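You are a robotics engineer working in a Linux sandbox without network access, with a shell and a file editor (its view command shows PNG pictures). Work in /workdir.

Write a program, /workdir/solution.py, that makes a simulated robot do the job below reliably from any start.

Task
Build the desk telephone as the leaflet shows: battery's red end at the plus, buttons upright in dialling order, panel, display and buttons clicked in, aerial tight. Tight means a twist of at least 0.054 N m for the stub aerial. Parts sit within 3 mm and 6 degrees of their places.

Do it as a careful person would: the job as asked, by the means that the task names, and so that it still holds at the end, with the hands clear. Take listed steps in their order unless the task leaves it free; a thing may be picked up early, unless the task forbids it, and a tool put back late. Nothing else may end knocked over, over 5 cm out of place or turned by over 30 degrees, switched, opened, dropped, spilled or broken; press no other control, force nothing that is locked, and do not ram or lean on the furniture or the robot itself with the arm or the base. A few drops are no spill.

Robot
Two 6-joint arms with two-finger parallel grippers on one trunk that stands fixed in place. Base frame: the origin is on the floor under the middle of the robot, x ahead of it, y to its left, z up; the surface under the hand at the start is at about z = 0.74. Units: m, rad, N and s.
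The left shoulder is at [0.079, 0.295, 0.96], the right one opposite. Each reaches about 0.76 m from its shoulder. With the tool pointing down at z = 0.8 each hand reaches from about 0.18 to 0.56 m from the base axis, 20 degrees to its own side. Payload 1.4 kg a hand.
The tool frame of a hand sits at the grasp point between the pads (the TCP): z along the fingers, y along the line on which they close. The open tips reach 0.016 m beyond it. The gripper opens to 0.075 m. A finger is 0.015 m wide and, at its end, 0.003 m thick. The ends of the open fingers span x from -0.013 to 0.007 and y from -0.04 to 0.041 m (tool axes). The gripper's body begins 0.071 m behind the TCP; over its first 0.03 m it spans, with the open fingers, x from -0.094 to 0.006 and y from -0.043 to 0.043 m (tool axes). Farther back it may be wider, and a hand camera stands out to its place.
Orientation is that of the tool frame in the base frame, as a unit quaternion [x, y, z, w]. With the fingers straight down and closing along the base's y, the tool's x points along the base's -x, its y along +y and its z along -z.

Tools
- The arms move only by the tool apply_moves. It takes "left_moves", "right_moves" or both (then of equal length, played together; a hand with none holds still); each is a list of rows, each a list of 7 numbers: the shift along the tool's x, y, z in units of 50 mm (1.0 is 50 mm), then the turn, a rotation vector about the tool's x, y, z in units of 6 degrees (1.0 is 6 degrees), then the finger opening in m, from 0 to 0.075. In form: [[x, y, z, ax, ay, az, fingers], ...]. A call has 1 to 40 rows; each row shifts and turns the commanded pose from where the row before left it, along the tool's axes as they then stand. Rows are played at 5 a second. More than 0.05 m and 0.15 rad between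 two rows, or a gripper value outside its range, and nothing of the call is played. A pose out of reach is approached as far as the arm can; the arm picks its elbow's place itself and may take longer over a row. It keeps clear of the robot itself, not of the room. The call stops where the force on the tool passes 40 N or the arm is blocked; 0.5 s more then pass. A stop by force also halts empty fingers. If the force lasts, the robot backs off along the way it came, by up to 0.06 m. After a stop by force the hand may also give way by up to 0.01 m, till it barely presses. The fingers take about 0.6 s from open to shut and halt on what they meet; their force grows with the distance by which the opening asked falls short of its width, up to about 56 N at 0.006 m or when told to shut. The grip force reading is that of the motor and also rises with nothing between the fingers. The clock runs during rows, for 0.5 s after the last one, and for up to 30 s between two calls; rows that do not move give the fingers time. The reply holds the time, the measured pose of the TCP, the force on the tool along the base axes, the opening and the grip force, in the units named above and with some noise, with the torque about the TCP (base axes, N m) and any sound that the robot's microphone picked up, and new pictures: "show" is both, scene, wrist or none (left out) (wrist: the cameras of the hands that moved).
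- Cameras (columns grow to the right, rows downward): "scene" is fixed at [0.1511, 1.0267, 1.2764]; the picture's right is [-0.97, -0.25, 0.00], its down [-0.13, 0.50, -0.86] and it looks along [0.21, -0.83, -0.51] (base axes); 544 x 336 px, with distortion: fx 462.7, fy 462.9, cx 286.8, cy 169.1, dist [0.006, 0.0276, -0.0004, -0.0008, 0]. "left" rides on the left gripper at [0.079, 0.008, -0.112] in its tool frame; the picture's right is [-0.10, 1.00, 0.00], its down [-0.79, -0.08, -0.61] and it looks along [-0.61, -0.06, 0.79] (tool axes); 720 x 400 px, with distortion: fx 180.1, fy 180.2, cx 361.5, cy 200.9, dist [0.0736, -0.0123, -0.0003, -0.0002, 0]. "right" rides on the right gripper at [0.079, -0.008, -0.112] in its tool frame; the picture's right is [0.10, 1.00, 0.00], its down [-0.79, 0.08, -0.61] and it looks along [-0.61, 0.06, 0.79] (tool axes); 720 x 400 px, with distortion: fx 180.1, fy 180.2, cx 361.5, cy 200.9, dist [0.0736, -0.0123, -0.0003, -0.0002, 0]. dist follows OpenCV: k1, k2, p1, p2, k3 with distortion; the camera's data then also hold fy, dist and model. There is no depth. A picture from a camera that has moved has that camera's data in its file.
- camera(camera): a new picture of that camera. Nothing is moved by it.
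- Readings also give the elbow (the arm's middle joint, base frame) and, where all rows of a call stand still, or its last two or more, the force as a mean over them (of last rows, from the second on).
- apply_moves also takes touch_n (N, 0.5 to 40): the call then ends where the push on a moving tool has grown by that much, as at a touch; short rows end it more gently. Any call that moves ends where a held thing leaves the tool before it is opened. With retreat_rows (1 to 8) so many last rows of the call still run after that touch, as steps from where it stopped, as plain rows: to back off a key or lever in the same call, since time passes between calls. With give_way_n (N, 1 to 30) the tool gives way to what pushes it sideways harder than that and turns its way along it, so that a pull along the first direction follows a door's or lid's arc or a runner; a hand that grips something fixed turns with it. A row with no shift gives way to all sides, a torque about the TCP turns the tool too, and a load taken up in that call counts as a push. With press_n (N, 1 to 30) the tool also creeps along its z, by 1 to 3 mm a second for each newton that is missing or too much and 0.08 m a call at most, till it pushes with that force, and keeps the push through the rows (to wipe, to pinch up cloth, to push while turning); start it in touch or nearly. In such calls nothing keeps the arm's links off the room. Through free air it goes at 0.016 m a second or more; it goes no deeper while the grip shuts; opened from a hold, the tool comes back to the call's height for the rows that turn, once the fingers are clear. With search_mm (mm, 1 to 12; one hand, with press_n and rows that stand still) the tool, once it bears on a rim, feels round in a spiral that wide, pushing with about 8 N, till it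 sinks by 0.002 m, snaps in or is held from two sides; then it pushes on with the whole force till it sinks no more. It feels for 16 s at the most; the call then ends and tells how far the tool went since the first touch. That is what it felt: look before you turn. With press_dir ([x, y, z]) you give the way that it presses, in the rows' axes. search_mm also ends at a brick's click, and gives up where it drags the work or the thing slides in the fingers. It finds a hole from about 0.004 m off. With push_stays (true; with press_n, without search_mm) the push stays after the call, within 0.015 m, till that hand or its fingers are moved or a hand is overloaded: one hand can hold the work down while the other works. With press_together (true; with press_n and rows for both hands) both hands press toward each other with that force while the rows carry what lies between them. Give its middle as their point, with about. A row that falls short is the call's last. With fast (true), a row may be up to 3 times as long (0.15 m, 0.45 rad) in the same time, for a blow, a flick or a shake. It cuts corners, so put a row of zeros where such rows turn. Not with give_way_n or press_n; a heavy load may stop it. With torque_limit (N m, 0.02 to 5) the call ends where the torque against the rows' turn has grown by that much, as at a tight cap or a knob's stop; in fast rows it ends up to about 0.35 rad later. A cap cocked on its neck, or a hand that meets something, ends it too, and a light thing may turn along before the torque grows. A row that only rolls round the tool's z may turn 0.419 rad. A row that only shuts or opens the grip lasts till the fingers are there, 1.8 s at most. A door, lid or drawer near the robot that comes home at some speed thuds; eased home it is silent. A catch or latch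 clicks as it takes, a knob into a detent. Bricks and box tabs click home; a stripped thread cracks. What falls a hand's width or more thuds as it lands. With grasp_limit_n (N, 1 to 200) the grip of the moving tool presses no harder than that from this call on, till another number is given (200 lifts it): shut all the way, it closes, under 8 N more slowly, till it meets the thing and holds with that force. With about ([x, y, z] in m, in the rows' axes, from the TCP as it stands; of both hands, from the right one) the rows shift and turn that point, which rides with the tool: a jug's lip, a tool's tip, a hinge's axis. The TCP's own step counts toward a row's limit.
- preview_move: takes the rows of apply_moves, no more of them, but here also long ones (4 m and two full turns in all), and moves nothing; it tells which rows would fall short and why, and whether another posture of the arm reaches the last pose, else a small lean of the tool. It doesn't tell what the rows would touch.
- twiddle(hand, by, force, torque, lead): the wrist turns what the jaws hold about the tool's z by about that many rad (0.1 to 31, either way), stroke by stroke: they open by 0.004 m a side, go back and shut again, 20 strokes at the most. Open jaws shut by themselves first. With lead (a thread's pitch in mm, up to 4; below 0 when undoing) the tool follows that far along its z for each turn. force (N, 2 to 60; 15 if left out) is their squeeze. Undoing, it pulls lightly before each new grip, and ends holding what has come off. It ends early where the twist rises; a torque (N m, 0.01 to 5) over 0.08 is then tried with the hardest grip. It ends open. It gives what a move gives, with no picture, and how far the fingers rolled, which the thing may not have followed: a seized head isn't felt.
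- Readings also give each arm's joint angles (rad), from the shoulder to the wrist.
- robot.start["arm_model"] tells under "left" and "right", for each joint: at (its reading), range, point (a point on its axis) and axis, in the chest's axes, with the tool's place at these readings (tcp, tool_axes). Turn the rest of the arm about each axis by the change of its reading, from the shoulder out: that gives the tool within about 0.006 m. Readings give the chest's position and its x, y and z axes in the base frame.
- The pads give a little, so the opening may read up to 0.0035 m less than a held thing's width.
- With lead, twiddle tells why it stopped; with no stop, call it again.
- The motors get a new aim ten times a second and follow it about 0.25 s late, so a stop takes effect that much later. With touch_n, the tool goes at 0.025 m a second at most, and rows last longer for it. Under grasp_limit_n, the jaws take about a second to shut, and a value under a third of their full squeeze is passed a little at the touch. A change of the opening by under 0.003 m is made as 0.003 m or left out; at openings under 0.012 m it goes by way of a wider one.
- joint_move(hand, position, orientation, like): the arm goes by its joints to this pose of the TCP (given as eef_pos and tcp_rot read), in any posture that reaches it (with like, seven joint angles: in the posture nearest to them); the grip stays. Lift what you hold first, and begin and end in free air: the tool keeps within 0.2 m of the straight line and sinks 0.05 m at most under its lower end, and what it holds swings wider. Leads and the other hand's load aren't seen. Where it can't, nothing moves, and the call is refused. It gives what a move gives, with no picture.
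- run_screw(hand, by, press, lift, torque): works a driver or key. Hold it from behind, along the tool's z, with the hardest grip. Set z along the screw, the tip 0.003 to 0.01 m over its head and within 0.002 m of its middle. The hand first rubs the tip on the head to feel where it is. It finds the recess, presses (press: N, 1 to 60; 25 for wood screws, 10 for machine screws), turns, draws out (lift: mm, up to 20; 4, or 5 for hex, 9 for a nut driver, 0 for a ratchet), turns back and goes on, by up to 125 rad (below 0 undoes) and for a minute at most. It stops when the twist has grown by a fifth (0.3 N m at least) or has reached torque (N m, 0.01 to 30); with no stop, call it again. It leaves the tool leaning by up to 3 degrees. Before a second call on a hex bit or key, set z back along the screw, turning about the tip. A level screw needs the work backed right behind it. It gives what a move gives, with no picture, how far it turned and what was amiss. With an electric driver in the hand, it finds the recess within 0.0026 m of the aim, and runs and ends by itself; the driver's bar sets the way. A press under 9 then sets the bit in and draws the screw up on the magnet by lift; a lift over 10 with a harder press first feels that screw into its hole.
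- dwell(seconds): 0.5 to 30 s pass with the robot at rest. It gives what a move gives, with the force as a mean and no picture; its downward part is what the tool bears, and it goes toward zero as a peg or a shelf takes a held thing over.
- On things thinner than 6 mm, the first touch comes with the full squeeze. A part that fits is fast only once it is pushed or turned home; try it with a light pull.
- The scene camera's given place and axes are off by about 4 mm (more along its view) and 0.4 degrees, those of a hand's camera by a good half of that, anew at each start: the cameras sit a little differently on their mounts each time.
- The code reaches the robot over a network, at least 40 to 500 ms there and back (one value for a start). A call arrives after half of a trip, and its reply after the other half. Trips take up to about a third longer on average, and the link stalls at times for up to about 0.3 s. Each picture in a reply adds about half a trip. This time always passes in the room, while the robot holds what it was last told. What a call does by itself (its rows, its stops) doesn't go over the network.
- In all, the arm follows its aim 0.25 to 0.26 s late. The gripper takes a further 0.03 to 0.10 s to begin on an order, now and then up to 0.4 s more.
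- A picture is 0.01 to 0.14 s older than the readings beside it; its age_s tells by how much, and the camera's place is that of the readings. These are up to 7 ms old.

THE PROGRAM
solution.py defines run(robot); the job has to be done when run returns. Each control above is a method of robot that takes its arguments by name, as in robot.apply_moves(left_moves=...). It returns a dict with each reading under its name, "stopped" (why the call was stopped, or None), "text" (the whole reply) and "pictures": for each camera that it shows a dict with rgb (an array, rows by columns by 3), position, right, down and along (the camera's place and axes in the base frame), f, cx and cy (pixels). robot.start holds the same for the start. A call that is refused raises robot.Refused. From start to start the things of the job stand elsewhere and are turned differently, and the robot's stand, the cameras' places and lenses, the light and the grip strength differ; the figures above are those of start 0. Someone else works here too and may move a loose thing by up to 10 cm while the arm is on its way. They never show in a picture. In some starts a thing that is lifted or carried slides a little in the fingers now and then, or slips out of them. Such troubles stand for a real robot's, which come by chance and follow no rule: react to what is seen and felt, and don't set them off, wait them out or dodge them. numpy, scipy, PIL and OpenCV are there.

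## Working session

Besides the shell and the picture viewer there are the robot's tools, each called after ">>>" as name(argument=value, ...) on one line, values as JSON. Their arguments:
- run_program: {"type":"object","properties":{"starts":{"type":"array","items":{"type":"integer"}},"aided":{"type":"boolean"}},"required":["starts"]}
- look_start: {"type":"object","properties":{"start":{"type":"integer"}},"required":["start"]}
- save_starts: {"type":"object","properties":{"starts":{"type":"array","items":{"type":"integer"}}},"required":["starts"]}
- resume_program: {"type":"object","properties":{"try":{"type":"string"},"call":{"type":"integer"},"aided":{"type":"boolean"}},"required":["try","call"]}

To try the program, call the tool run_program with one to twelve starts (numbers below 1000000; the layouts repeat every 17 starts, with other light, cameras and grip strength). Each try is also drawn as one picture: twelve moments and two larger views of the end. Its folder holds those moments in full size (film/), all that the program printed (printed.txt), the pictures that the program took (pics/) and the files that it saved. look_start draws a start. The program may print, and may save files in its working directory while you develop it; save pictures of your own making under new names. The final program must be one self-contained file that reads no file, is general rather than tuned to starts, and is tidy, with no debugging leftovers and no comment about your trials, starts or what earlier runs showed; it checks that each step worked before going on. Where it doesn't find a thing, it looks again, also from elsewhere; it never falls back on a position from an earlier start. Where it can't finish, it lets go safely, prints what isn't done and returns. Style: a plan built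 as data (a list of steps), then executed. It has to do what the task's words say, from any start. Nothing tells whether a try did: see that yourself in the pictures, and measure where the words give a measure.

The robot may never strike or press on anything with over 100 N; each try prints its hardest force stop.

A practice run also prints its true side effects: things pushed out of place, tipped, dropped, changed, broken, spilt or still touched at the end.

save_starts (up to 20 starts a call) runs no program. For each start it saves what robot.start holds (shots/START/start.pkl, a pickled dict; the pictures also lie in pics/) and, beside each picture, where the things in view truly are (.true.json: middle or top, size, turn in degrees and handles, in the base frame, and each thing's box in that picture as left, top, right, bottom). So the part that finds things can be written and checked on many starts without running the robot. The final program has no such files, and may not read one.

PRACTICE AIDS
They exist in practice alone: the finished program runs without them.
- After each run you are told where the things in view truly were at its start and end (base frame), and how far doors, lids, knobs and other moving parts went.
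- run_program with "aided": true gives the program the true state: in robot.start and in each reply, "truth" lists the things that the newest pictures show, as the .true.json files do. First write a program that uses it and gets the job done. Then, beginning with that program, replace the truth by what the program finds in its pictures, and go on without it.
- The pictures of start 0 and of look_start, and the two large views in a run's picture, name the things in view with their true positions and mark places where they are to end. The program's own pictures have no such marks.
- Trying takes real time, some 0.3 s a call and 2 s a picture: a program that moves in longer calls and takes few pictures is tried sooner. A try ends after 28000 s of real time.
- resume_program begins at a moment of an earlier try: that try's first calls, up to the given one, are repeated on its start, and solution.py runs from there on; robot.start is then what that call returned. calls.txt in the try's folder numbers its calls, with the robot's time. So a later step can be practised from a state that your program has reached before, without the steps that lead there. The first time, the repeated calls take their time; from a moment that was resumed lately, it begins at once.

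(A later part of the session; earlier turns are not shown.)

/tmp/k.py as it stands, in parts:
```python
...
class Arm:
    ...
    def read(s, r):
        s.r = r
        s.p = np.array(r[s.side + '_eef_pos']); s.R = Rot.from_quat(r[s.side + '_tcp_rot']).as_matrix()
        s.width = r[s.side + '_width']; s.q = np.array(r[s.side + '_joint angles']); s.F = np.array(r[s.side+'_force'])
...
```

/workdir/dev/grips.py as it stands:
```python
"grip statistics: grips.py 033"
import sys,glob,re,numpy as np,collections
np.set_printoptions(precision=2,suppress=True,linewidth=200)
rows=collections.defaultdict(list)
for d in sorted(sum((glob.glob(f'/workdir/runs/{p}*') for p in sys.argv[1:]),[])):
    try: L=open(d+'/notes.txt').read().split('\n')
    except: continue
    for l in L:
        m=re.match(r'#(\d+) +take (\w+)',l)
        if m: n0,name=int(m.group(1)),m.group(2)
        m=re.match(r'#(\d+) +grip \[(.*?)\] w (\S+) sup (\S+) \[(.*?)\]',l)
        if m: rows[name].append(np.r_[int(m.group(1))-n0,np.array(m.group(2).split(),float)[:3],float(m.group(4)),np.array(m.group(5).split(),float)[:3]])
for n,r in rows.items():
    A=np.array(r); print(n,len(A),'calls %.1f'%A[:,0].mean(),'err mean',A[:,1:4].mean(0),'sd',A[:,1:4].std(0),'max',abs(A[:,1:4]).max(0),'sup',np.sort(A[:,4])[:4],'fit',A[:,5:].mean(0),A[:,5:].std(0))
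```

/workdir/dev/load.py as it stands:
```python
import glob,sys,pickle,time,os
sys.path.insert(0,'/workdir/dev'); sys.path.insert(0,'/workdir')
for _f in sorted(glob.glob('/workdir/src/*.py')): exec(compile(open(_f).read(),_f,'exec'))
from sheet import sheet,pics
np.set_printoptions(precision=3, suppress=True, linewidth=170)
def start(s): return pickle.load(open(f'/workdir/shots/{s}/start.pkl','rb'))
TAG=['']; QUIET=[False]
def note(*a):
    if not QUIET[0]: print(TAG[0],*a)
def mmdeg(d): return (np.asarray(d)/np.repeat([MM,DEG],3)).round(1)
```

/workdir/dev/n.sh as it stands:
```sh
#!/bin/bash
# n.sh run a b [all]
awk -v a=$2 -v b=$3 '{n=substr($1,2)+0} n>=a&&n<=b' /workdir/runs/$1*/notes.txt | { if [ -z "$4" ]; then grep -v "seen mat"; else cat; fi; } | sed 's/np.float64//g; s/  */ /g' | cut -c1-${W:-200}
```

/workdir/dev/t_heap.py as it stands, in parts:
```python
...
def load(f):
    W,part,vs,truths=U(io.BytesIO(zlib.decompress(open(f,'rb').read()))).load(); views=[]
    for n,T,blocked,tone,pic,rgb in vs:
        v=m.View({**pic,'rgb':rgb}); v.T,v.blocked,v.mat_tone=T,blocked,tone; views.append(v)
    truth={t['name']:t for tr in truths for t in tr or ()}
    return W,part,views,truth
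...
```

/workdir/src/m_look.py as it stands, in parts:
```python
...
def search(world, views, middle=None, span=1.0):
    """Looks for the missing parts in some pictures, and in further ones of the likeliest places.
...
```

```bash
cd /workdir; grep -n "STEP\|TROUBLE" runs/037_start22/notes.txt | head -20; W=170 dev/n.sh 037_start22 0 150 all | tail -95
```

```text
1:#0 STEP find the parts
50:#30 STEP set the base in place
71:#47 STEP fit the speaker
93:#75 STEP fit the battery
114:#99 STEP fit the board
118:#105 TROUBLE fit the board the fingers missed the board
130:#123 TROUBLE fit the board the mat is not in sight
140:#139 TROUBLE fit the board the mat is not in sight
150:#155 TROUBLE fit the board the mat is not in sight
160:#171 TROUBLE fit the board the mat is not in sight
170:#188 TROUBLE fit the board the mat is not in sight
180:#204 TROUBLE fit the board the mat is not in sight
212:#252 TROUBLE fit the board can't find the board
222:#266 TROUBLE fit the board the mat is not in sight
223:#266 STEP take the hands clear
#30 choice 80 [0.43 0.06] 165 1.24 1.84 ((2.0404632485117444), np.int64(80))
#30 choice 76 [0.41 0.09] 180 1.25 1.96 ((2.0404632485117444), np.int64(80))
#30 choice 53 [0.4 0.06] -165 1.27 2.09 ((2.0404632485117444), np.int64(80))
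#30 choice 45 [0.38 0.09] 0 1.28 1.29 ((2.0404632485117444), np.int64(80))
#30 choice 34 [0.38 0.06] 105 1.29 1.89 ((1.9055987635775131), np.int64(34))
#30 choice 24 [0.37 0.07] 90 1.3 1.66 ((1.872406092016511), np.int64(24))
#30 choice 28 [0.37 0.07] -15 1.33 1.33 ((1.872406092016511), np.int64(24))
#30 choice 16 [0.37 0.06] 15 1.4 1.41 ((1.872406092016511), np.int64(24))
#30 choice 2 [0.34 0.06] -90 1.5 1.51 ((1.7071090625108232), np.int64(2))
#30 choice 64 [0.41 0.06] 75 1.56 1.59 ((1.7071090625108232), np.int64(2))
#33 seen mat 0.83 [ 0. -1.] cam [-0.2 -0.5 0.7 -0. 0.1 -0.3] base:76 pane:69 [ 0.4 -0.1 0. ]
#33 take base left lean 0 sup 0.76 [ 0.5 -0.2 -0.4 -0.1 -0.2 0. ]
#38 seen mat 0.85 [ 0. -1.] cam [ 0.4 0.7 0.3 -0. -0. 0.1] base:77 pane:73 [0. 0.1 0.1]
#38 grip [-0.2 -0.4 0.7 -0. -0. 0.2] w 2.8 sup 0.78 [ 0.3 0.1 0.1 -0.1 -0. 0.2] sz 0.51
#41 seen mat 0.92 [0. 0.] cam [ 0.8 -0. -0.3 0.1 -0.2 0.2] None
#41 held 0.46 -> 0.78 [-0.5 0. 0.4 -0.2 -0. -0.3] 0.46
#43 put z 0.5 -0.93 tilt 1
#47 seen mat 0.92 [0. 0.] cam [-1.4 -0.5 -0.7 0.2 -0. 0. ] base:76 [ 0.2 -0.8 0.2]
#47 lies 0.77 [-0. 0. -0. 0. 0. 0.]
#47 STEP fit the speaker
#47 hop speaker 0.00 None [0 0]
#49 seen mat 0.50 [0. 0.] cam [ 0.6 -0.8 -0.8 -0.2 0.1 -0.1] spea:75 batt:83 pane:66 hand:73 None
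#49 take speaker left lean 1 sup 0.75 [-0. -0.4 0. -0.6 -0.4 0.5]
#55 seen mat 0.42 [0. 0.] cam [ 0.5 -0.6 0.9 0.2 -0. -0.2] spea:62 batt:70 pane:67 hand:74 None
#55 grip [ 0.3 0.9 -0.1 -0.1 0.2 0.5] w 20.2 sup 0.60 [ 0.2 0.2 0.1 0.1 -0.1 0. ] sz 0.65
#58 seen mat 0.71 [0. 0.] cam [-1.3 -1.2 -0.1 -0. 0.1 -0.1] base:77 5:78 8:66 *:74 [-0.1 0.3 -0. ]
#58 held 0.63 -> 0.72 [-0.3 -0.3 0.7 0.1 -1.2 -0. ] 0.04
#58 sight off [-1.6 -0.8 20.1 -0.1 0.3 0.5] push 0.51
#60 seen mat 0.69 [0. 0.] cam [-0.5 -0. -0.5 -0. 0. 0. ] base:75 5:72 8:64 *:69 [-0.1 -0. -0. ]
#60 held 0.62 -> 0.68 [-0.3 -0.2 0.8 0. -1.1 -0. ] 0.02
#60 sight off [-1. -0.8 9.1 -0.1 0.2 -0.2] push 0.44
#65 settled in 5 [-0.5 0.3 -0.4 -0.1 0.2 -0.2]
#66 kin [-0.5 -0.4 -0.5 -0.2 0.2 -0.2] 
#67 press 1.5 [1.74, -2.94, 8.83] [292.9 -1.7 772.5] 
#68 seen mat 0.67 [ 0. -1.] cam [ 0.5 0.1 0.7 0. -0.1 -0. ] base:77 5:74 8:67 *:67 [-0.1 -0.1 -0. ]
#68 held 0.31 -> 0.51 [ 0.5 -0. 0.9 -0.1 0.9 -0. ] 0.20
#68 sight off [ 0.5 0.2 -0.1 -0.2 0.1 -0.3] push 8.57
#73 seen mat 0.73 [0. 0.] cam [ 0.5 0.5 -0.5 0.1 -0.1 -0.1] base:74 spea:74 5:75 8:66 *:68 [-0.1 -0. 0. ]
#73 done speaker 0.72 [ 0.6 1.9 2.8 -1.7 0.3 0.2] 3.6 []
#75 seen mat 0.44 [0. 0.] cam [-0.4 1.5 -0.3 -0.1 -0. -0.3] base:75 spea:60 pane:69 call:81 5:66 8:74 9:89 0:73 [-0.1 0.1 -0. ]
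#75 done speaker 0.68 [ 1.4 0.6 -1. 0.7 -2.6 1.2] 1.7 []
#75 STEP fit the battery
#75 hop battery 0.00 None [0 0]
#77 seen mat 0.58 [ 0. -1.] cam [ 0.1 -0.2 0.7 0.1 0. 0.1] batt:76 pane:62 hand:87 None
#77 take battery left lean 1 sup 0.76 [ 0.6 -1. -0.1 0.1 -0.2 -0. ]
#81 seen mat 0.60 [ 0. -1.] cam [ 0.1 -0. 0.2 -0. 0. 0. ] base:67 batt:83 pane:60 hand:85 [-0. 0. -0.]
#81 grip [ 0.5 -0.5 0. -0. 0.1 -0.1] w 30.8 sup 0.82 [-0.1 -0. -0.4 -0. -0.2 0.1] sz 0.41
#84 seen mat 0.67 [0. 0.] cam [-0.6 -0.9 0.2 -0. 0.1 -0.1] base:73 [0.1 0. 0. ]
#84 held 0.77 -> 0.77 [ 0. -0.1 -0.1 -0.1 -0.1 -0. ] 0.00
#84 sight off [-3.4 -2.6 19.7 -0.5 0.3 0.2] push 0.97
#86 seen mat 0.69 [0. 0.] cam [ 0. -0.2 0. -0. -0.1 -0. ] base:74 [ 0. -0. -0.]
#86 held 0.68 -> 0.69 [ 0.2 -0.1 -0.1 -0.1 0.1 0. ] 0.00
#86 sight off [-0.1 -0.7 9.6 -0.1 0.2 0.2] push 1.01
#90 settled in 4 [ 0. 0.2 0.3 -0.1 0.1 0.1]
#91 kin [0.2 0.5 0.1 0. 0.2 0.1] 
#92 press 1.5 [-0.91, -0.4, 5.72] [293.2 54.4 770.6] 
#93 press 3.0 [-1.1, 0.89, 9.1] [293. 54.3 770.2] 
#94 seen mat 0.65 [-1. 0.] cam [ 0.5 0.2 0.7 -0.1 0. -0.1] base:72 [-0. -0.1 -0. ]
#94 held 0.61 -> 0.64 [ 0.3 -0.1 -0.2 -0. 1.1 -0.1] 0.01
#94 sight off [ 0.1 0. -1.2 -0.1 0.3 0. ] push 9.48
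#99 seen mat 0.73 [1. 0.] cam [ 0.1 0.3 -0.4 0.1 -0.1 0.1] base:73 batt:78 [-0.1 -0.1 -0. ]
#99 done battery 0.79 [ 1.3 0.9 -0.2 2.9 -0.2 0.5] 1.7 []
#99 STEP fit the board
#99 hop board 0.20 None [0 0]
#102 seen mat 0.82 [1. 1.] cam [-1.8 -0.8 2.1 -0.3 -0.2 -0.1] boar:79 1:68 2:75 4:70 6:61 7:67 8:67 0:71 None
#102 take board right lean 9 sup 0.78 [-0.1 0.6 -0.6 0.4 -0.2 -0.2]
#105 TROUBLE fit the board the fingers missed the board
#109 seen mat 0.59 [1. 1.] cam [-0.4 -1.2 -0.4 0.2 0. -0. ] boar:22 4:70 6:65 7:65 *:73 None
#109 check board 0.00 [ 4.86 -0.59 0.91]
#111 seen mat 0.69 [0. 1.] cam [-0.3 -0.4 -0.5 -0. 0.2 0.1] disp:61 1:75 2:67 4:74 5:76 6:73 7:67 8:64 *:74 0:79 [-0.1 -0.2 -0. ]
#113 seen mat 0.65 [ 1. -2.] cam [-0.5 1.6 0.6 0.1 -0.1 0.2] disp:65 1:71 4:75 6:70 7:73 0:65 None
#115 seen mat 0.76 [0. 0.] cam [ 0.8 1.5 0.6 -0.1 0.2 0.2] disp:50 aeri:81 4:84 6:80 *:76 [ 0. 0. -0.]
#115 board 0.26/0.27 0.07/0.12
#117 seen mat 0.65 [1. 0.] cam [-1.4 -0. -0.2 0.1 0. 0.3] 1:78 4:70 6:73 7:76 8:90 0:87 [ 0. 0. -0.]
#117 board 0.27/0.25 0.08/0.12
#119 seen mat 0.58 [-1. 0.] cam [ 2.6 -1.8 1. 0.1 0.1 0.1] disp:50 aeri:79 6:64 [ 0. 0. -0.]
#121 seen mat 0.81 [-1. -2.] cam [ 1.6 0.5 -0.2 -0.1 -0.1 0.2] [ 0. 0. -0.]
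#121 board 0.08/0.12
#123 TROUBLE fit the board the mat is not in sight
#127 seen mat 0.71 [0. 1.] cam [-0.2 0.1 -0.2 -0.2 -0.1 -0. ] disp:62 1:76 2:65 4:76 5:76 6:73 7:63 8:71 *:79 0:76 [-0.1 -0.1 -0. ]
#129 seen mat 0.70 [ 0. -2.] cam [-0.1 1.2 0.4 -0. 0. 0.1] disp:65 1:75 4:77 6:66 7:73 None
#131 seen mat 0.76 [0. 0.] cam [-0.3 0.2 -0.4 -0.1 -0. -0. ] disp:49 aeri:79 6:80 *:70 [ 0. 0. -0.]
#131 board 0.27/0.28 0.07/0.12
#133 seen mat 0.65 [1. 0.] cam [-1.1 0.2 -0.5 0. -0.2 0.1] 1:79 4:74 6:75 7:78 0:87 [ 0. 0. -0.]
#133 board 0.27/0.26 0.07/0.13
#135 seen mat 0.58 [1. 1.] cam [-0.2 -1. 1.2 0.2 0. 0.1] disp:51 aeri:80 6:78 [ 0. 0. -0.]
#137 seen mat 0.81 [ 0. -2.] cam [ 0.5 0.6 0.2 -0. 0. 0.1] aeri:72 [ 0. 0. -0.]
#137 board 0.08/0.13
#139 TROUBLE fit the board the mat is not in sight
#143 seen mat 0.70 [0. 1.] cam [-0.1 -0.3 -0.3 -0.2 -0. -0.1] disp:62 1:74 2:69 4:75 5:77 6:72 7:65 8:70 *:79 0:76 [-0.1 -0.1 -0. ]
#145 seen mat 0.68 [ 0. -1.] cam [ 0.1 1.4 0.3 -0.1 -0.1 0.2] disp:64 1:74 4:74 6:66 7:75 None
#147 seen mat 0.77 [0. 0.] cam [ 0.3 0.6 0.4 -0.1 -0.1 0.1] disp:46 aeri:82 6:84 *:75 [ 0. 0. -0.]
#147 board 0.26/0.28 0.07/0.12
#149 seen mat 0.66 [1. 0.] cam [-1. 0.1 -0.6 -0. 0. 0.2] 1:80 4:77 6:76 7:72 0:90 [ 0. 0. -0.]
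#149 board 0.27/0.25 0.07/0.12
```

View /workdir/runs/037_start22/film.png

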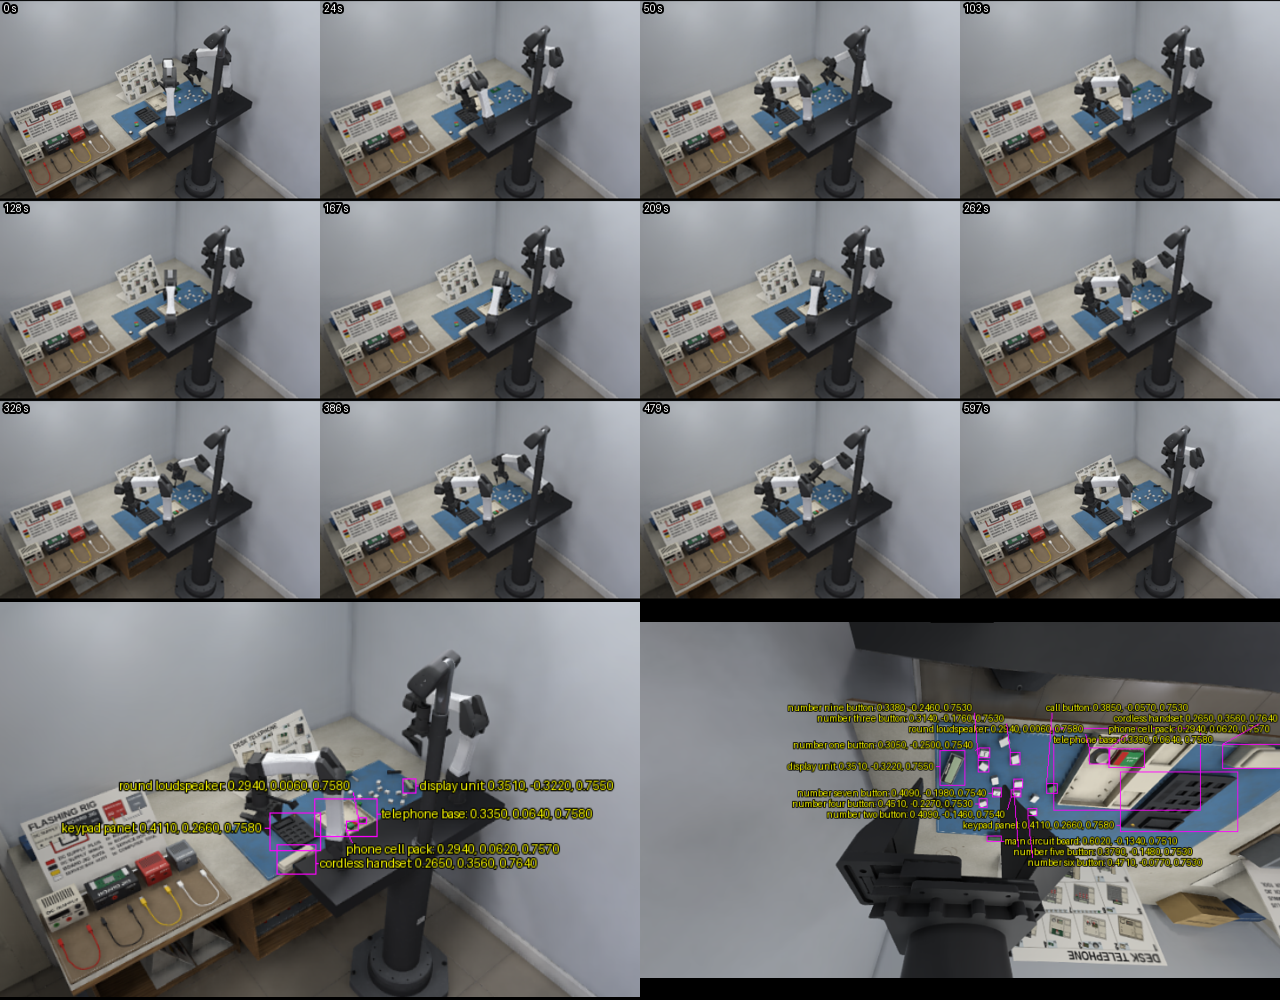

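```bash
cd /workdir; cat dev/track.py | head -20; python - <<'P'
import pickle
s,log=pickle.load(open('/workdir/runs/037_start22/rec.pkl','rb'))
last={}
for k,(n,kw,r) in enumerate(log,1):
    for t in r.get('truth') or ():
        if 'eight' in t['name'] or 'board' in t['name']:
            v=(t['centre'],t['yaw'],t.get('tilt'))
            if last.get(t['name'],(None,))[0]!=v: print(k,t['name'],v,'prev seen',last.get(t['name'],(0,0))[1])
            last[t['name']]=(v,k)
    if r.get('heard'): print(k,'heard',r['heard'])
print({n:v[1] for n,v in last.items()})
P
cd dev; python pv.py 037_start22 3 0.85 0,0,720,400 102 109 111 115 117 121
```

```text
exec(open('/workdir/dev/ba.py').read());exec(open('/workdir/dev/models.py').read())
def carry(T_from,T_to):
    "maps a nudge about T_from to the nudge about T_to"
    A=np.eye(6); A[:3,3:]=-np.cross(np.eye(3),T_to[:3,3]-T_from[:3,3]); return A
def track(s,P,MS,extra,verbose=True,matT=None):
    S=start(s); tr=truth(s); M=Body(MS,matT if matT is not None else shift(*(tr['main circuit board'][:2,3]+[-.1183,.204]),0.746)); out={}
    for side in ('left','right'):
        C=Chain(S['arm_model'][side],pose(S['chest position'])); K=Calibration(C)
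        Vs=[mkview(S,side)]+[mkview(r,sd) for t,sd,r in P if sd==side]
        given=inverse(Vs[0].tool)@Vs[0].read
        G=Body(gripper(75),np.eye(4),spread(2.2,.25)); FV=[]
        for v in [v for v in Vs if v.r[side+'_width']>.074][:6]:
            f=View(v.r['pictures'][side]); f.T=given; FV.append(f)
        sc=adjust(FV,[G],(6,4,3,2,1.5,1)); mount=inverse(G.T)@given
        if verbose: print(side,'fingers',sc[0],gap(G.T,np.eye(4))/np.repeat([MM,DEG],3))
        for k,v in enumerate(Vs):
            read=v.read@inverse(given); T,cov=K.truth(read); v.T=T0=T@mount; A=carry(T,v.T); v.doubt=A@cov@A.T
            v.blocked=gripper_mask(v,T,v.r[side+'_width']); v.blockers=extra
            if k==0: a=np.arange(-8,8.1,2)*DEG; v.T=nudge(v.T,overlap(v,M,grid([0],[0],[0],a,a,a))); T0=v.T
            px=np.sqrt(np.trace(v.doubt[3:,3:])+np.trace(v.doubt[:3,:3])/.25**2)*180; tight=v.doubt; v.doubt=4*tight+spread(2,.3)
1 main circuit board ([0.545, -0.139, 0.759], -90.0, 0) prev seen 0
1 number eight button ([0.253, -0.055, 0.753], -89.0, 90) prev seen 0
104 main circuit board ([0.549, -0.139, 0.768], -90.0, 24) prev seen 103
105 main circuit board ([0.567, -0.137, 0.781], -89.0, 82) prev seen 104
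105 number eight button ([0.523, 0.095, 0.018], 126.0, 151) prev seen 104
105 heard thud
106 main circuit board ([0.564, -0.137, 0.776], -90.0, 72) prev seen 105
106 number eight button ([0.582, 0.058, 0.007], -52.0, 90) prev seen 105
107 main circuit board ([0.569, -0.137, 0.782], -89.0, 91) prev seen 106
108 main circuit board ([0.602, -0.134, 0.751], -88.0, 152) prev seen 107
{'main circuit board': 270, 'number eight button': 224}
```

View /tmp/a.png

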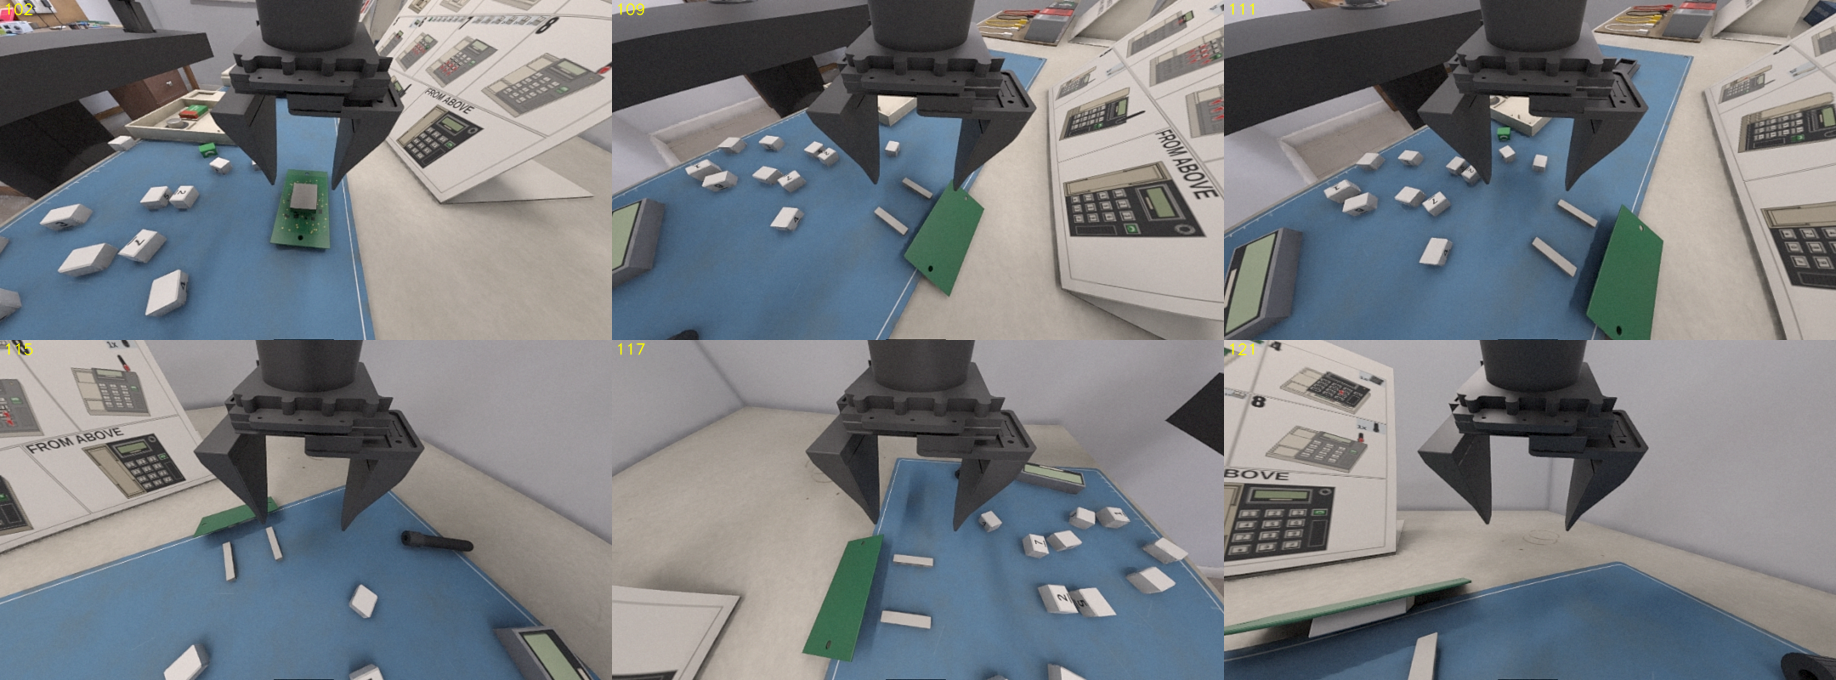

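```bash
cd /workdir; cat dev/calls.py | head -12; python - <<'P'
import pickle,numpy as np
np.set_printoptions(precision=4,suppress=True,linewidth=200)
for run,a,b in (('037_start22',99,107),('037_start28',0,0)):
    s,log=pickle.load(open(f'/workdir/runs/{run}/rec.pkl','rb'))
    if not a:
        import re
        n=int(re.search(r'#(\d+) TROUBLE fit the board the fingers',open(f'/workdir/runs/{run}/notes.txt').read())[1]); a,b=n-7,n+2
    for k in range(a,b):
        n,kw,r=log[k-1]; side='right' if 'right_moves' in kw else 'left'; rows=np.array(kw[side+'_moves'])
        t=[t for t in r.get('truth') or () if 'board' in t['name']]
        print(k,side,len(rows),(rows[:,:3].sum(0)*50).round(1),rows[-1,6],r[side+'_eef_pos'],r[side+'_width'],r[side+'_force'],t and (t[0]['centre'],t[0]['tilt']),r['stopped'])
P
grep -n "board" runs/037_start28/notes.txt | sed -n 3,14p | cut -c1-170; dev/grips.py 035 2>/dev/null | grep -i board
```

```text
"calls.py run a b : readings of calls a..b"
import sys; sys.path.insert(0,'/workdir/dev')
from load import *
np.set_printoptions(precision=1,suppress=True,linewidth=200)
d=sorted(glob.glob(f'/workdir/runs/{sys.argv[1]}*'))[0]; st,log=pickle.load(open(d+'/rec.pkl','rb')); a,b=map(int,sys.argv[2:4])
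rd=lambda r,s: pose(r[s+'_eef_pos'],Rotation.from_quat(r[s+'_tcp_rot']).as_matrix()); A={s:rd(st,s) for s in ('left','right')}
for k,(n,kw,r) in enumerate(log,1):
    if n=='camera':
        if a<=k<=b: print(k,'camera',kw['camera'])
        continue
    s=kw.get('hand') or ('left' if 'left_moves' in kw else 'right')
    for row in kw.get(s+'_moves',[]):
99 left 3 [0. 0. 0.] 0.055 [0.2929, 0.059, 0.8004] 0.0549 [1.0, -0.7, -2.7] ([0.545, -0.139, 0.759], 0) None
100 left 20 [ 319.7  338.3 -191.5] 0.055 [0.2378, 0.4583, 0.9994] 0.0549 [0.2, 0.1, -1.8] ([0.545, -0.139, 0.759], 0) None
101 right 16 [-317.   -71.2  217.7] 0.056 [0.5434, -0.1372, 0.8069] 0.056 [-6.3, -1.6, -0.7] ([0.545, -0.139, 0.759], 0) None
102 right 1 [0. 0. 0.] 0.056 [0.5435, -0.1371, 0.8068] 0.056 [-7.7, -2.1, 1.7] ([0.545, -0.139, 0.759], 0) None
103 right 3 [ 0.4 -0.5 22.8] 0.056 [0.5449, -0.1342, 0.7859] 0.056 [0.3, -0.5, 1.9] ([0.545, -0.139, 0.759], 0) None
104 right 3 [ 1.5  0.5 10.9] 0.056 [0.5451, -0.1341, 0.7728] 0.056 [2.2, 0.8, 0.5] ([0.549, -0.139, 0.768], 24) None
105 right 4 [0. 0. 0.] 0.0 [0.5658, -0.1306, 0.775] 0.0098 [7.4, 0.8, 1.9] ([0.567, -0.137, 0.781], 82) None
106 right 3 [0. 0. 0.] 0.0178 [0.561, -0.1311, 0.7754] 0.0182 [7.4, 0.9, 2.4] ([0.564, -0.137, 0.776], 72) None
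95 left 1 [0. 0. 0.] 0.055 [0.3478, 0.0491, 0.7999] 0.0547 [0.5, -0.8, -2.1] ([0.548, -0.175, 0.759], 0) None
96 left 3 [0. 0. 0.] 0.055 [0.3479, 0.049, 0.8] 0.0547 [1.1, -1.6, -1.4] ([0.548, -0.175, 0.759], 0) None
97 left 24 [ 429.2  136.4 -190.2] 0.055 [0.2341, 0.4389, 1.0015] 0.0547 [0.8, 0.3, -0.1] ([0.548, -0.175, 0.759], 0) None
98 right 16 [-302.2 -108.7  213.1] 0.056 [0.5447, -0.179, 0.8049] 0.0561 [-6.8, -1.1, 0.8] ([0.548, -0.175, 0.759], 0) None
99 right 1 [0. 0. 0.] 0.056 [0.5454, -0.1791, 0.805] 0.0561 [-6.4, -1.5, 1.3] ([0.548, -0.175, 0.759], 0) None
100 right 3 [ 5.2 -3.5 23.4] 0.056 [0.5492, -0.1798, 0.7817] 0.0561 [-3.0, 0.1, 1.6] ([0.548, -0.175, 0.759], 0) None
101 right 3 [ 1.7  0.4 10. ] 0.056 [0.5481, -0.18, 0.7715] 0.0561 [-5.8, -0.6, 1.6] ([0.548, -0.175, 0.759], 0) None
102 right 4 [0. 0. 0.] 0.0 [0.5464, -0.1792, 0.7717] 0.0411 [-6.7, -2.5, 2.7] ([0.553, -0.175, 0.76], 3) None
103 right 3 [0. 0. 0.] 0.0491 [0.5475, -0.1794, 0.7716] 0.049 [-6.6, -0.2, 2.0] ([0.553, -0.175, 0.759], 0) None
114:#96 STEP fit the board
115:#96 hop board 0.22 None [0 0]
117:#99  take board right lean 9 sup 0.74 [-0.3  0.2 -0.4  0.  -0.1 -0.4]
118:#102 TROUBLE fit the board the fingers missed the board
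120:#106  check board 0.70 [ 4.87 -0.59  0.76]
121:#106 hop board 0.26 None [0 0]
123:#108  take board right lean 9 sup 0.74 [-0.1  1.1 -0.4  0.1 -0.1  0.2]
126:#115 DROPPED board [ 0.39 -0.02  0.8 ] 
127:#116 TROUBLE fit the board dropped for a test
131:#124 board 
132:#124 board 0.46/0.74 0.07/0.10
133:#124 hop board 0.05 None [0 0]
```

```bash
cd /workdir; for f in runs/03[2-7]*/notes.txt; do awk -v f=$f '/take board/{t=$0; getline; while ($0 !~ /grip|TROUBLE/) getline; split(f,a,"/"); print a[2], t, "|", $0}' $f; done | sed 's/  */ /g; s/take board//' | cut -c1-200; python - <<'P'
import re,glob,numpy as np,collections
D=collections.defaultdict(list)
for f in glob.glob('/workdir/runs/03[4-7]*/notes.txt'):
    name=None
    for l in open(f):
        m=re.search(r' take (\w+)',l)
        if m: name=m[1]
        m=re.search(r'grip \[(.*?)\] w .*\[(.*?)\]',l)
        if m: D[name].append([float(m[1].split()[2]),float(m[2].split()[2])])
for n,v in D.items():
    v=np.array(v); print(n,len(v),'z err mean %.1f sd %.1f min %.1f max %.1f'%(v[:,0].mean(),v[:,0].std(),v[:,0].min(),v[:,0].max()),'| hold corr mean %.1f sd %.1f'%(v[:,1].mean(),v[:,1].std()))
P
```

```text
032_start102 #125  right lean 19 sup 0.64 [ 0.2 0.4 -0.2 0.6 -0.1 -0.3] | #131 grip [ 0.6 0.4 0. 0.1 -0.2 0.2] w 26.6 sup 0.58 [-0.9 -0. 0.5 0. -0.1 -0.1] sz 0.60
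032_start103 #90  right lean 30 sup 0.82 [ 0.3 -0.3 -0.2 -0. -0.1 -0.2] | #94 grip [ 0.3 0.1 1.4 0.1 -0.2 -0.2] w 32.8 sup 0.71 [ 0.2 0. -0.3 -0. -0.3 -0. ] sz 0.50
032_start106 #90  right lean 19 sup 0.82 [-0.2 -0.2 0.1 -0.2 -0. -0.3] | #94 grip [-0.1 0.4 1.3 0.1 -0.2 -0. ] w 32.6 sup 0.77 [-0. -0.1 -0.1 0.1 -0.3 0.1] sz 0.46
032_start107 #89  right lean 9 sup 0.83 [ 0. 0.6 -0.8 0.3 -0.1 0. ] | #94 grip [ 0.5 -0.1 -0.3 0.2 -0. 0.1] w 27.0 sup 0.78 [-0.6 0.1 0.3 0. -0.2 0.3] sz 0.59
032_start108 #106  right lean 9 sup 0.78 [-0.4 0.8 -0.4 0.3 0. -0.2] | #110 grip [ 0.2 0.8 -0.1 -0.2 0.2 0.2] w 26.9 sup 0.67 [ 0. -0.1 0.1 0.1 -0.2 0.2] sz 0.60
033_start109 #105  right lean 19 sup 0.76 [-0.6 0.1 0.4 -0.1 -0.3 -0.4] | #111 grip [ 1. -0.1 0.4 0.1 -0.5 -0.2] w 32.6 sup 0.68 [-0.8 -0.1 0.1 0.2 -0.1 -0.1] sz 0.49
033_start110 #118  right lean 29 sup 0.79 [-0.2 0.1 0.1 -0.3 -0. -0.4] | #124 grip [ 0.4 0.4 -0.1 -0.1 -0.3 -0. ] w 32.8 sup 0.68 [-0.4 0. -0.1 0.1 0. 0.1] sz 0.48
033_start111 #99  right lean 20 sup 0.80 [-0.2 -0.3 0.1 -0.1 -0.2 -0.2] | #103 grip [ 0.6 0.6 0.6 -0.1 0.5 -0.2] w 32.7 sup 0.77 [-0.1 0. -0. 0.1 -0.1 -0.1] sz 0.50
033_start112 #97  right lean 29 sup 0.80 [-0.3 -0.2 0.3 -0.1 -0.4 -0.2] | #102 grip [ 0.3 0.3 -1. 0.4 -0.2 0.1] w 32.8 sup 0.70 [-0.8 -0.2 0.1 0.4 -0.3 -0.1] sz 0.51
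033_start112 #113  left lean 0 sup 0.79 [0.2 0. 0.1 0. 0.1 0.1] | #118 grip [ 0.2 -0.4 -0.9 -0.2 0.1 -0.2] w 26.8 sup 0.75 [ 0. -0.1 0.1 0.1 -0.1 0. ] sz 0.42
033_start113 #92  right lean 10 sup 0.81 [ 0. 0.5 -0.7 0.1 -0.1 -0.3] | #96 grip [ 0.7 -0.4 0.1 -0. -0.2 0.3] w 26.8 sup 0.79 [-0.1 0.1 0.3 0.1 -0.3 0.3] sz 0.59
033_start114 #94  right lean 40 sup 0.78 [ 0.3 -0.7 0.1 -0. -0.6 -0.2] | #140 TROUBLE fit the board can't find the board
034_start115 #81  right lean 0 sup 0.78 [-0.5 0.1 -0.1 -0.2 0.1 -0.2] | #87 grip [-0.4 -0.6 0.3 -0.1 0.2 -0.3] w 26.9 sup 0.78 [-0.5 -0.1 -0.1 0.1 -0.2 0.1] sz 0.60
034_start116 #90  right lean 0 sup 0.82 [-0.1 0.5 -0.7 0.2 -0.1 -0.3] | #96 grip [ 0.8 0.2 0.1 -0.3 -0. -0.1] w 26.9 sup 0.82 [-0.1 -0. 0.4 0.1 -0.3 0.1] sz 0.60
034_start117 #100  right lean 39 sup 0.78 [-0.4 -0.1 0.1 -0.2 -0.1 -0.1] | #106 grip [ 0.3 -0.4 0. 0.2 -0.4 -0.2] w 32.6 sup 0.69 [-0.2 -0.1 0.1 0.2 -0.2 -0.2] sz 0.52
034_start117 #116  right lean 39 sup 0.85 [ 0.4 0.1 -0.1 0. -0.2 -0. ] | #120 grip [ 0.7 -0.2 1.7 0.2 -0.3 0. ] w 26.7 sup 0.67 [-0.4 -0.1 -1. 0.1 -0.8 0.3] sz 0.48
034_start117 #131  left lean 29 sup 0.84 [-0.1 0.4 -0.3 -0. -0. 0. ] | #135 grip [-0.2 0.8 0.6 0.1 -0.1 0.3] w 26.9 sup 0.81 [-0.6 0. 0.5 0. -0.1 0.1] sz 0.50
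034_start118 #93  right lean 30 sup 0.80 [-0.1 -0.2 -0.2 -0.2 -0.1 -0.2] | #98 grip [-0.1 -0.1 -0.2 -0.1 -0.1 -0.1] w 32.9 sup 0.73 [ 0.2 0. -0.3 -0.1 -0.1 0.1] sz 0.50
034_start118 #108  right lean 0 sup 0.76 [-0.2 -0.8 0.3 0.1 -0.3 0. ] | #112 grip [ 0.2 0. 0.1 -0.2 0.1 0.1] w 26.9 sup 0.73 [ 0.2 -0.2 -0.2 0.2 -0.2 0. ] sz 0.44
034_start120 #121  right lean 30 sup 0.72 [ 0.3 -0.2 -0.5 -0.1 -0.5 -0.1] | #129 grip [-0.9 -0.6 -0.2 0.1 -0.7 -0.4] w 32.6 sup 0.62 [-0.4 0.1 0.3 0.1 -0.4 -0.2] sz 0.50
034_start120 #142  left lean 0 sup 0.82 [ 0.3 -0.4 0.2 -0. -0.1 -0.4] | #146 grip [-0.5 -0.7 -0.5 -0.4 -0.2 0.1] w 26.9 sup 0.78 [ 0.2 -0.1 -0.5 0.2 0.2 -0.2] sz 0.40
034_start121 #98  right lean 20 sup 0.77 [ 0. 0. -0.1 -0.1 -0.1 -0.2] | #102 grip [-0.6 -0.2 -0.1 -0.2 -0. -0. ] w 32.8 sup 0.72 [-0.4 0.1 0.2 -0. -0.2 -0. ] sz 0.46
035_start122 #95  right lean 39 sup 0.78 [ 0.6 -0.2 -0.6 -0.2 -0.3 -0.3] | #99 grip [ 0.5 -0.6 0.3 -0.2 -0.3 -0.2] w 32.8 sup 0.66 [-0.1 0.1 -0.3 -0.2 -0.2 0. ] sz 0.53
035_start122 #110  left lean 1 sup 0.71 [ 0.4 0. -0.2 0.1 -0.1 -0.6] | #114 grip [ 0.2 -0.3 0.8 0. 0.1 -0.2] w 26.9 sup 0.65 [-0.1 -0.2 0.1 0. -0.2 -0.1] sz 0.42
035_start124 #103  right lean 9 sup 0.62 [ 0.1 -0.1 -0.1 0.1 0.1 -0.1] | #107 grip [ 0.2 -0.3 1.6 0. -0.1 0. ] w 26.9 sup 0.55 [-0.5 0.1 -0.3 -0.1 -0.3 0.3] sz 0.61
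035_start126 #97  right lean 19 sup 0.68 [ 0.2 0.2 -0.2 -0.3 -0.3 -0.5] | #101 grip [ 1.1 -0. 0.8 -0. -0.1 -0.1] w 32.8 sup 0.66 [-0.6 -0.1 0.6 0.2 -0.2 -0. ] sz 0.49
035_start127 #149  right lean 30 sup 0.73 [ 0.4 -0.1 -0.5 -0.3 0.1 -0.5] | #153 grip [-0.9 -0.3 -0.2 0.1 -0. -0.5] w 32.9 sup 0.65 [-0.4 0.1 0.4 -0.2 -0.3 -0.1] sz 0.52
035_start127 #163  right lean 1 sup 0.63 [-0.6 0.4 -0.1 0.1 0. 0. ] | #167 grip [-0.2 0.7 0.4 -0.1 -0. 0.2] w 26.9 sup 0.58 [ 0.3 0.1 -0.4 0. -0.2 -0.6] sz 0.40
035_start128 #94  right lean 20 sup 0.76 [-0.3 0.2 -0.3 -0. -0. 0.1] | #94 TROUBLE fit the board the right arm can't reach there
035_start128 #100  right lean 19 sup 0.73 [-0.4 -0.1 0.2 0.2 -0.5 -0.2] | #106 grip [ 0.1 -0.3 1. 0.1 -0.4 -0.1] w 32.6 sup 0.70 [-1. -0. 0. -0.1 -0.1 -0. ] sz 0.51
035_start128 #116  right lean 1 sup 0.77 [-0.2 -0.7 0.4 0.3 0.3 -0. ] | #120 grip [-0.9 -0.7 -0.1 -0.5 0.2 0.2] w 26.9 sup 0.69 [ 0.3 0. -0.6 -0.2 0.1 -0. ] sz 0.46
035_start129 #101  right lean 29 sup 0.77 [-0. -0.4 0.1 -0.2 -0.2 -0.3] | #105 grip [ 0.6 -0.1 -0.4 0.1 0.1 0.1] w 32.6 sup 0.67 [-0.7 0. 0.2 0.1 -0.3 0.1] sz 0.50
035_start129 #116  left lean 1 sup 0.83 [ 0.4 -0.1 0.2 -0.1 -0. 0.3] | #120 grip [ 0.3 0.7 -0.8 0.2 0.1 -0.3] w 26.9 sup 0.76 [ 0.3 0. -0. 0. -0.2 -0.2] sz 0.41
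037_start20 #97  right lean 39 sup 0.80 [ 0.2 -0.3 -0.2 0. -0.4 -0.2] | #101 grip [-0.6 -0.1 -0.3 -0.2 -0.2 -0. ] w 32.8 sup 0.71 [-0.9 0. 0.4 -0.1 -0.1 -0.1] sz 0.52
037_start20 #112  left lean 0 sup 0.75 [ 0. 0.2 -0.2 0. -0.1 -0.1] | #116 grip [-0.4 -0.6 0.3 -0. 0.1 0. ] w 26.9 sup 0.68 [ 0. -0.1 -0.1 0. -0. 0.2] sz 0.42
037_start22 #102  right lean 9 sup 0.78 [-0.1 0.6 -0.6 0.4 -0.2 -0.2] | #105 TROUBLE fit the board the fingers missed the board
037_start28 #99  right lean 9 sup 0.74 [-0.3 0.2 -0.4 0. -0.1 -0.4] | #102 TROUBLE fit the board the fingers missed the board
037_start28 #108  right lean 9 sup 0.74 [-0.1 1.1 -0.4 0.1 -0.1 0.2] | #112 grip [-0.5 -0.3 0.7 0.3 0.3 0.1] w 26.9 sup 0.66 [ 0. 0.1 0.5 0.1 -0.1 0.3] sz 0.53
037_start28 #127  left lean 13 sup 0.83 [ 0.1 0.4 -0.3 0.1 -0.1 -0.1] | #132 grip [-0.3 0.1 -0.3 0.1 0. 0.1] w 26.9 sup 0.85 [ 0.5 0.1 0.3 -0. -0.2 0.3] sz 0.43
base 15 z err mean 0.0 sd 1.0 min -1.6 max 1.7 | hold corr mean -0.0 sd 0.3
speaker 17 z err mean -0.0 sd 0.9 min -1.8 max 1.7 | hold corr mean 0.1 sd 0.2
battery 16 z err mean -0.2 sd 0.8 min -1.9 max 1.2 | hold corr mean 0.1 sd 0.3
board 24 z err mean 0.2 sd 0.6 min -0.8 max 1.7 | hold corr mean 0.0 sd 0.4
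panel 18 z err mean 0.1 sd 0.6 min -0.9 max 1.6 | hold corr mean -0.1 sd 0.3
display 21 z err mean 0.0 sd 0.6 min -1.4 max 1.3 | hold corr mean -0.1 sd 0.4
button 325 z err mean 0.1 sd 0.8 min -2.1 max 2.7 | hold corr mean 0.1 sd 0.3
aerial 32 z err mean -0.0 sd 0.9 min -2.1 max 2.2 | hold corr mean 0.1 sd 0.1
handset 13 z err mean -0.4 sd 0.8 min -1.8 max 1.0 | hold corr mean 0.0 sd 0.2
```

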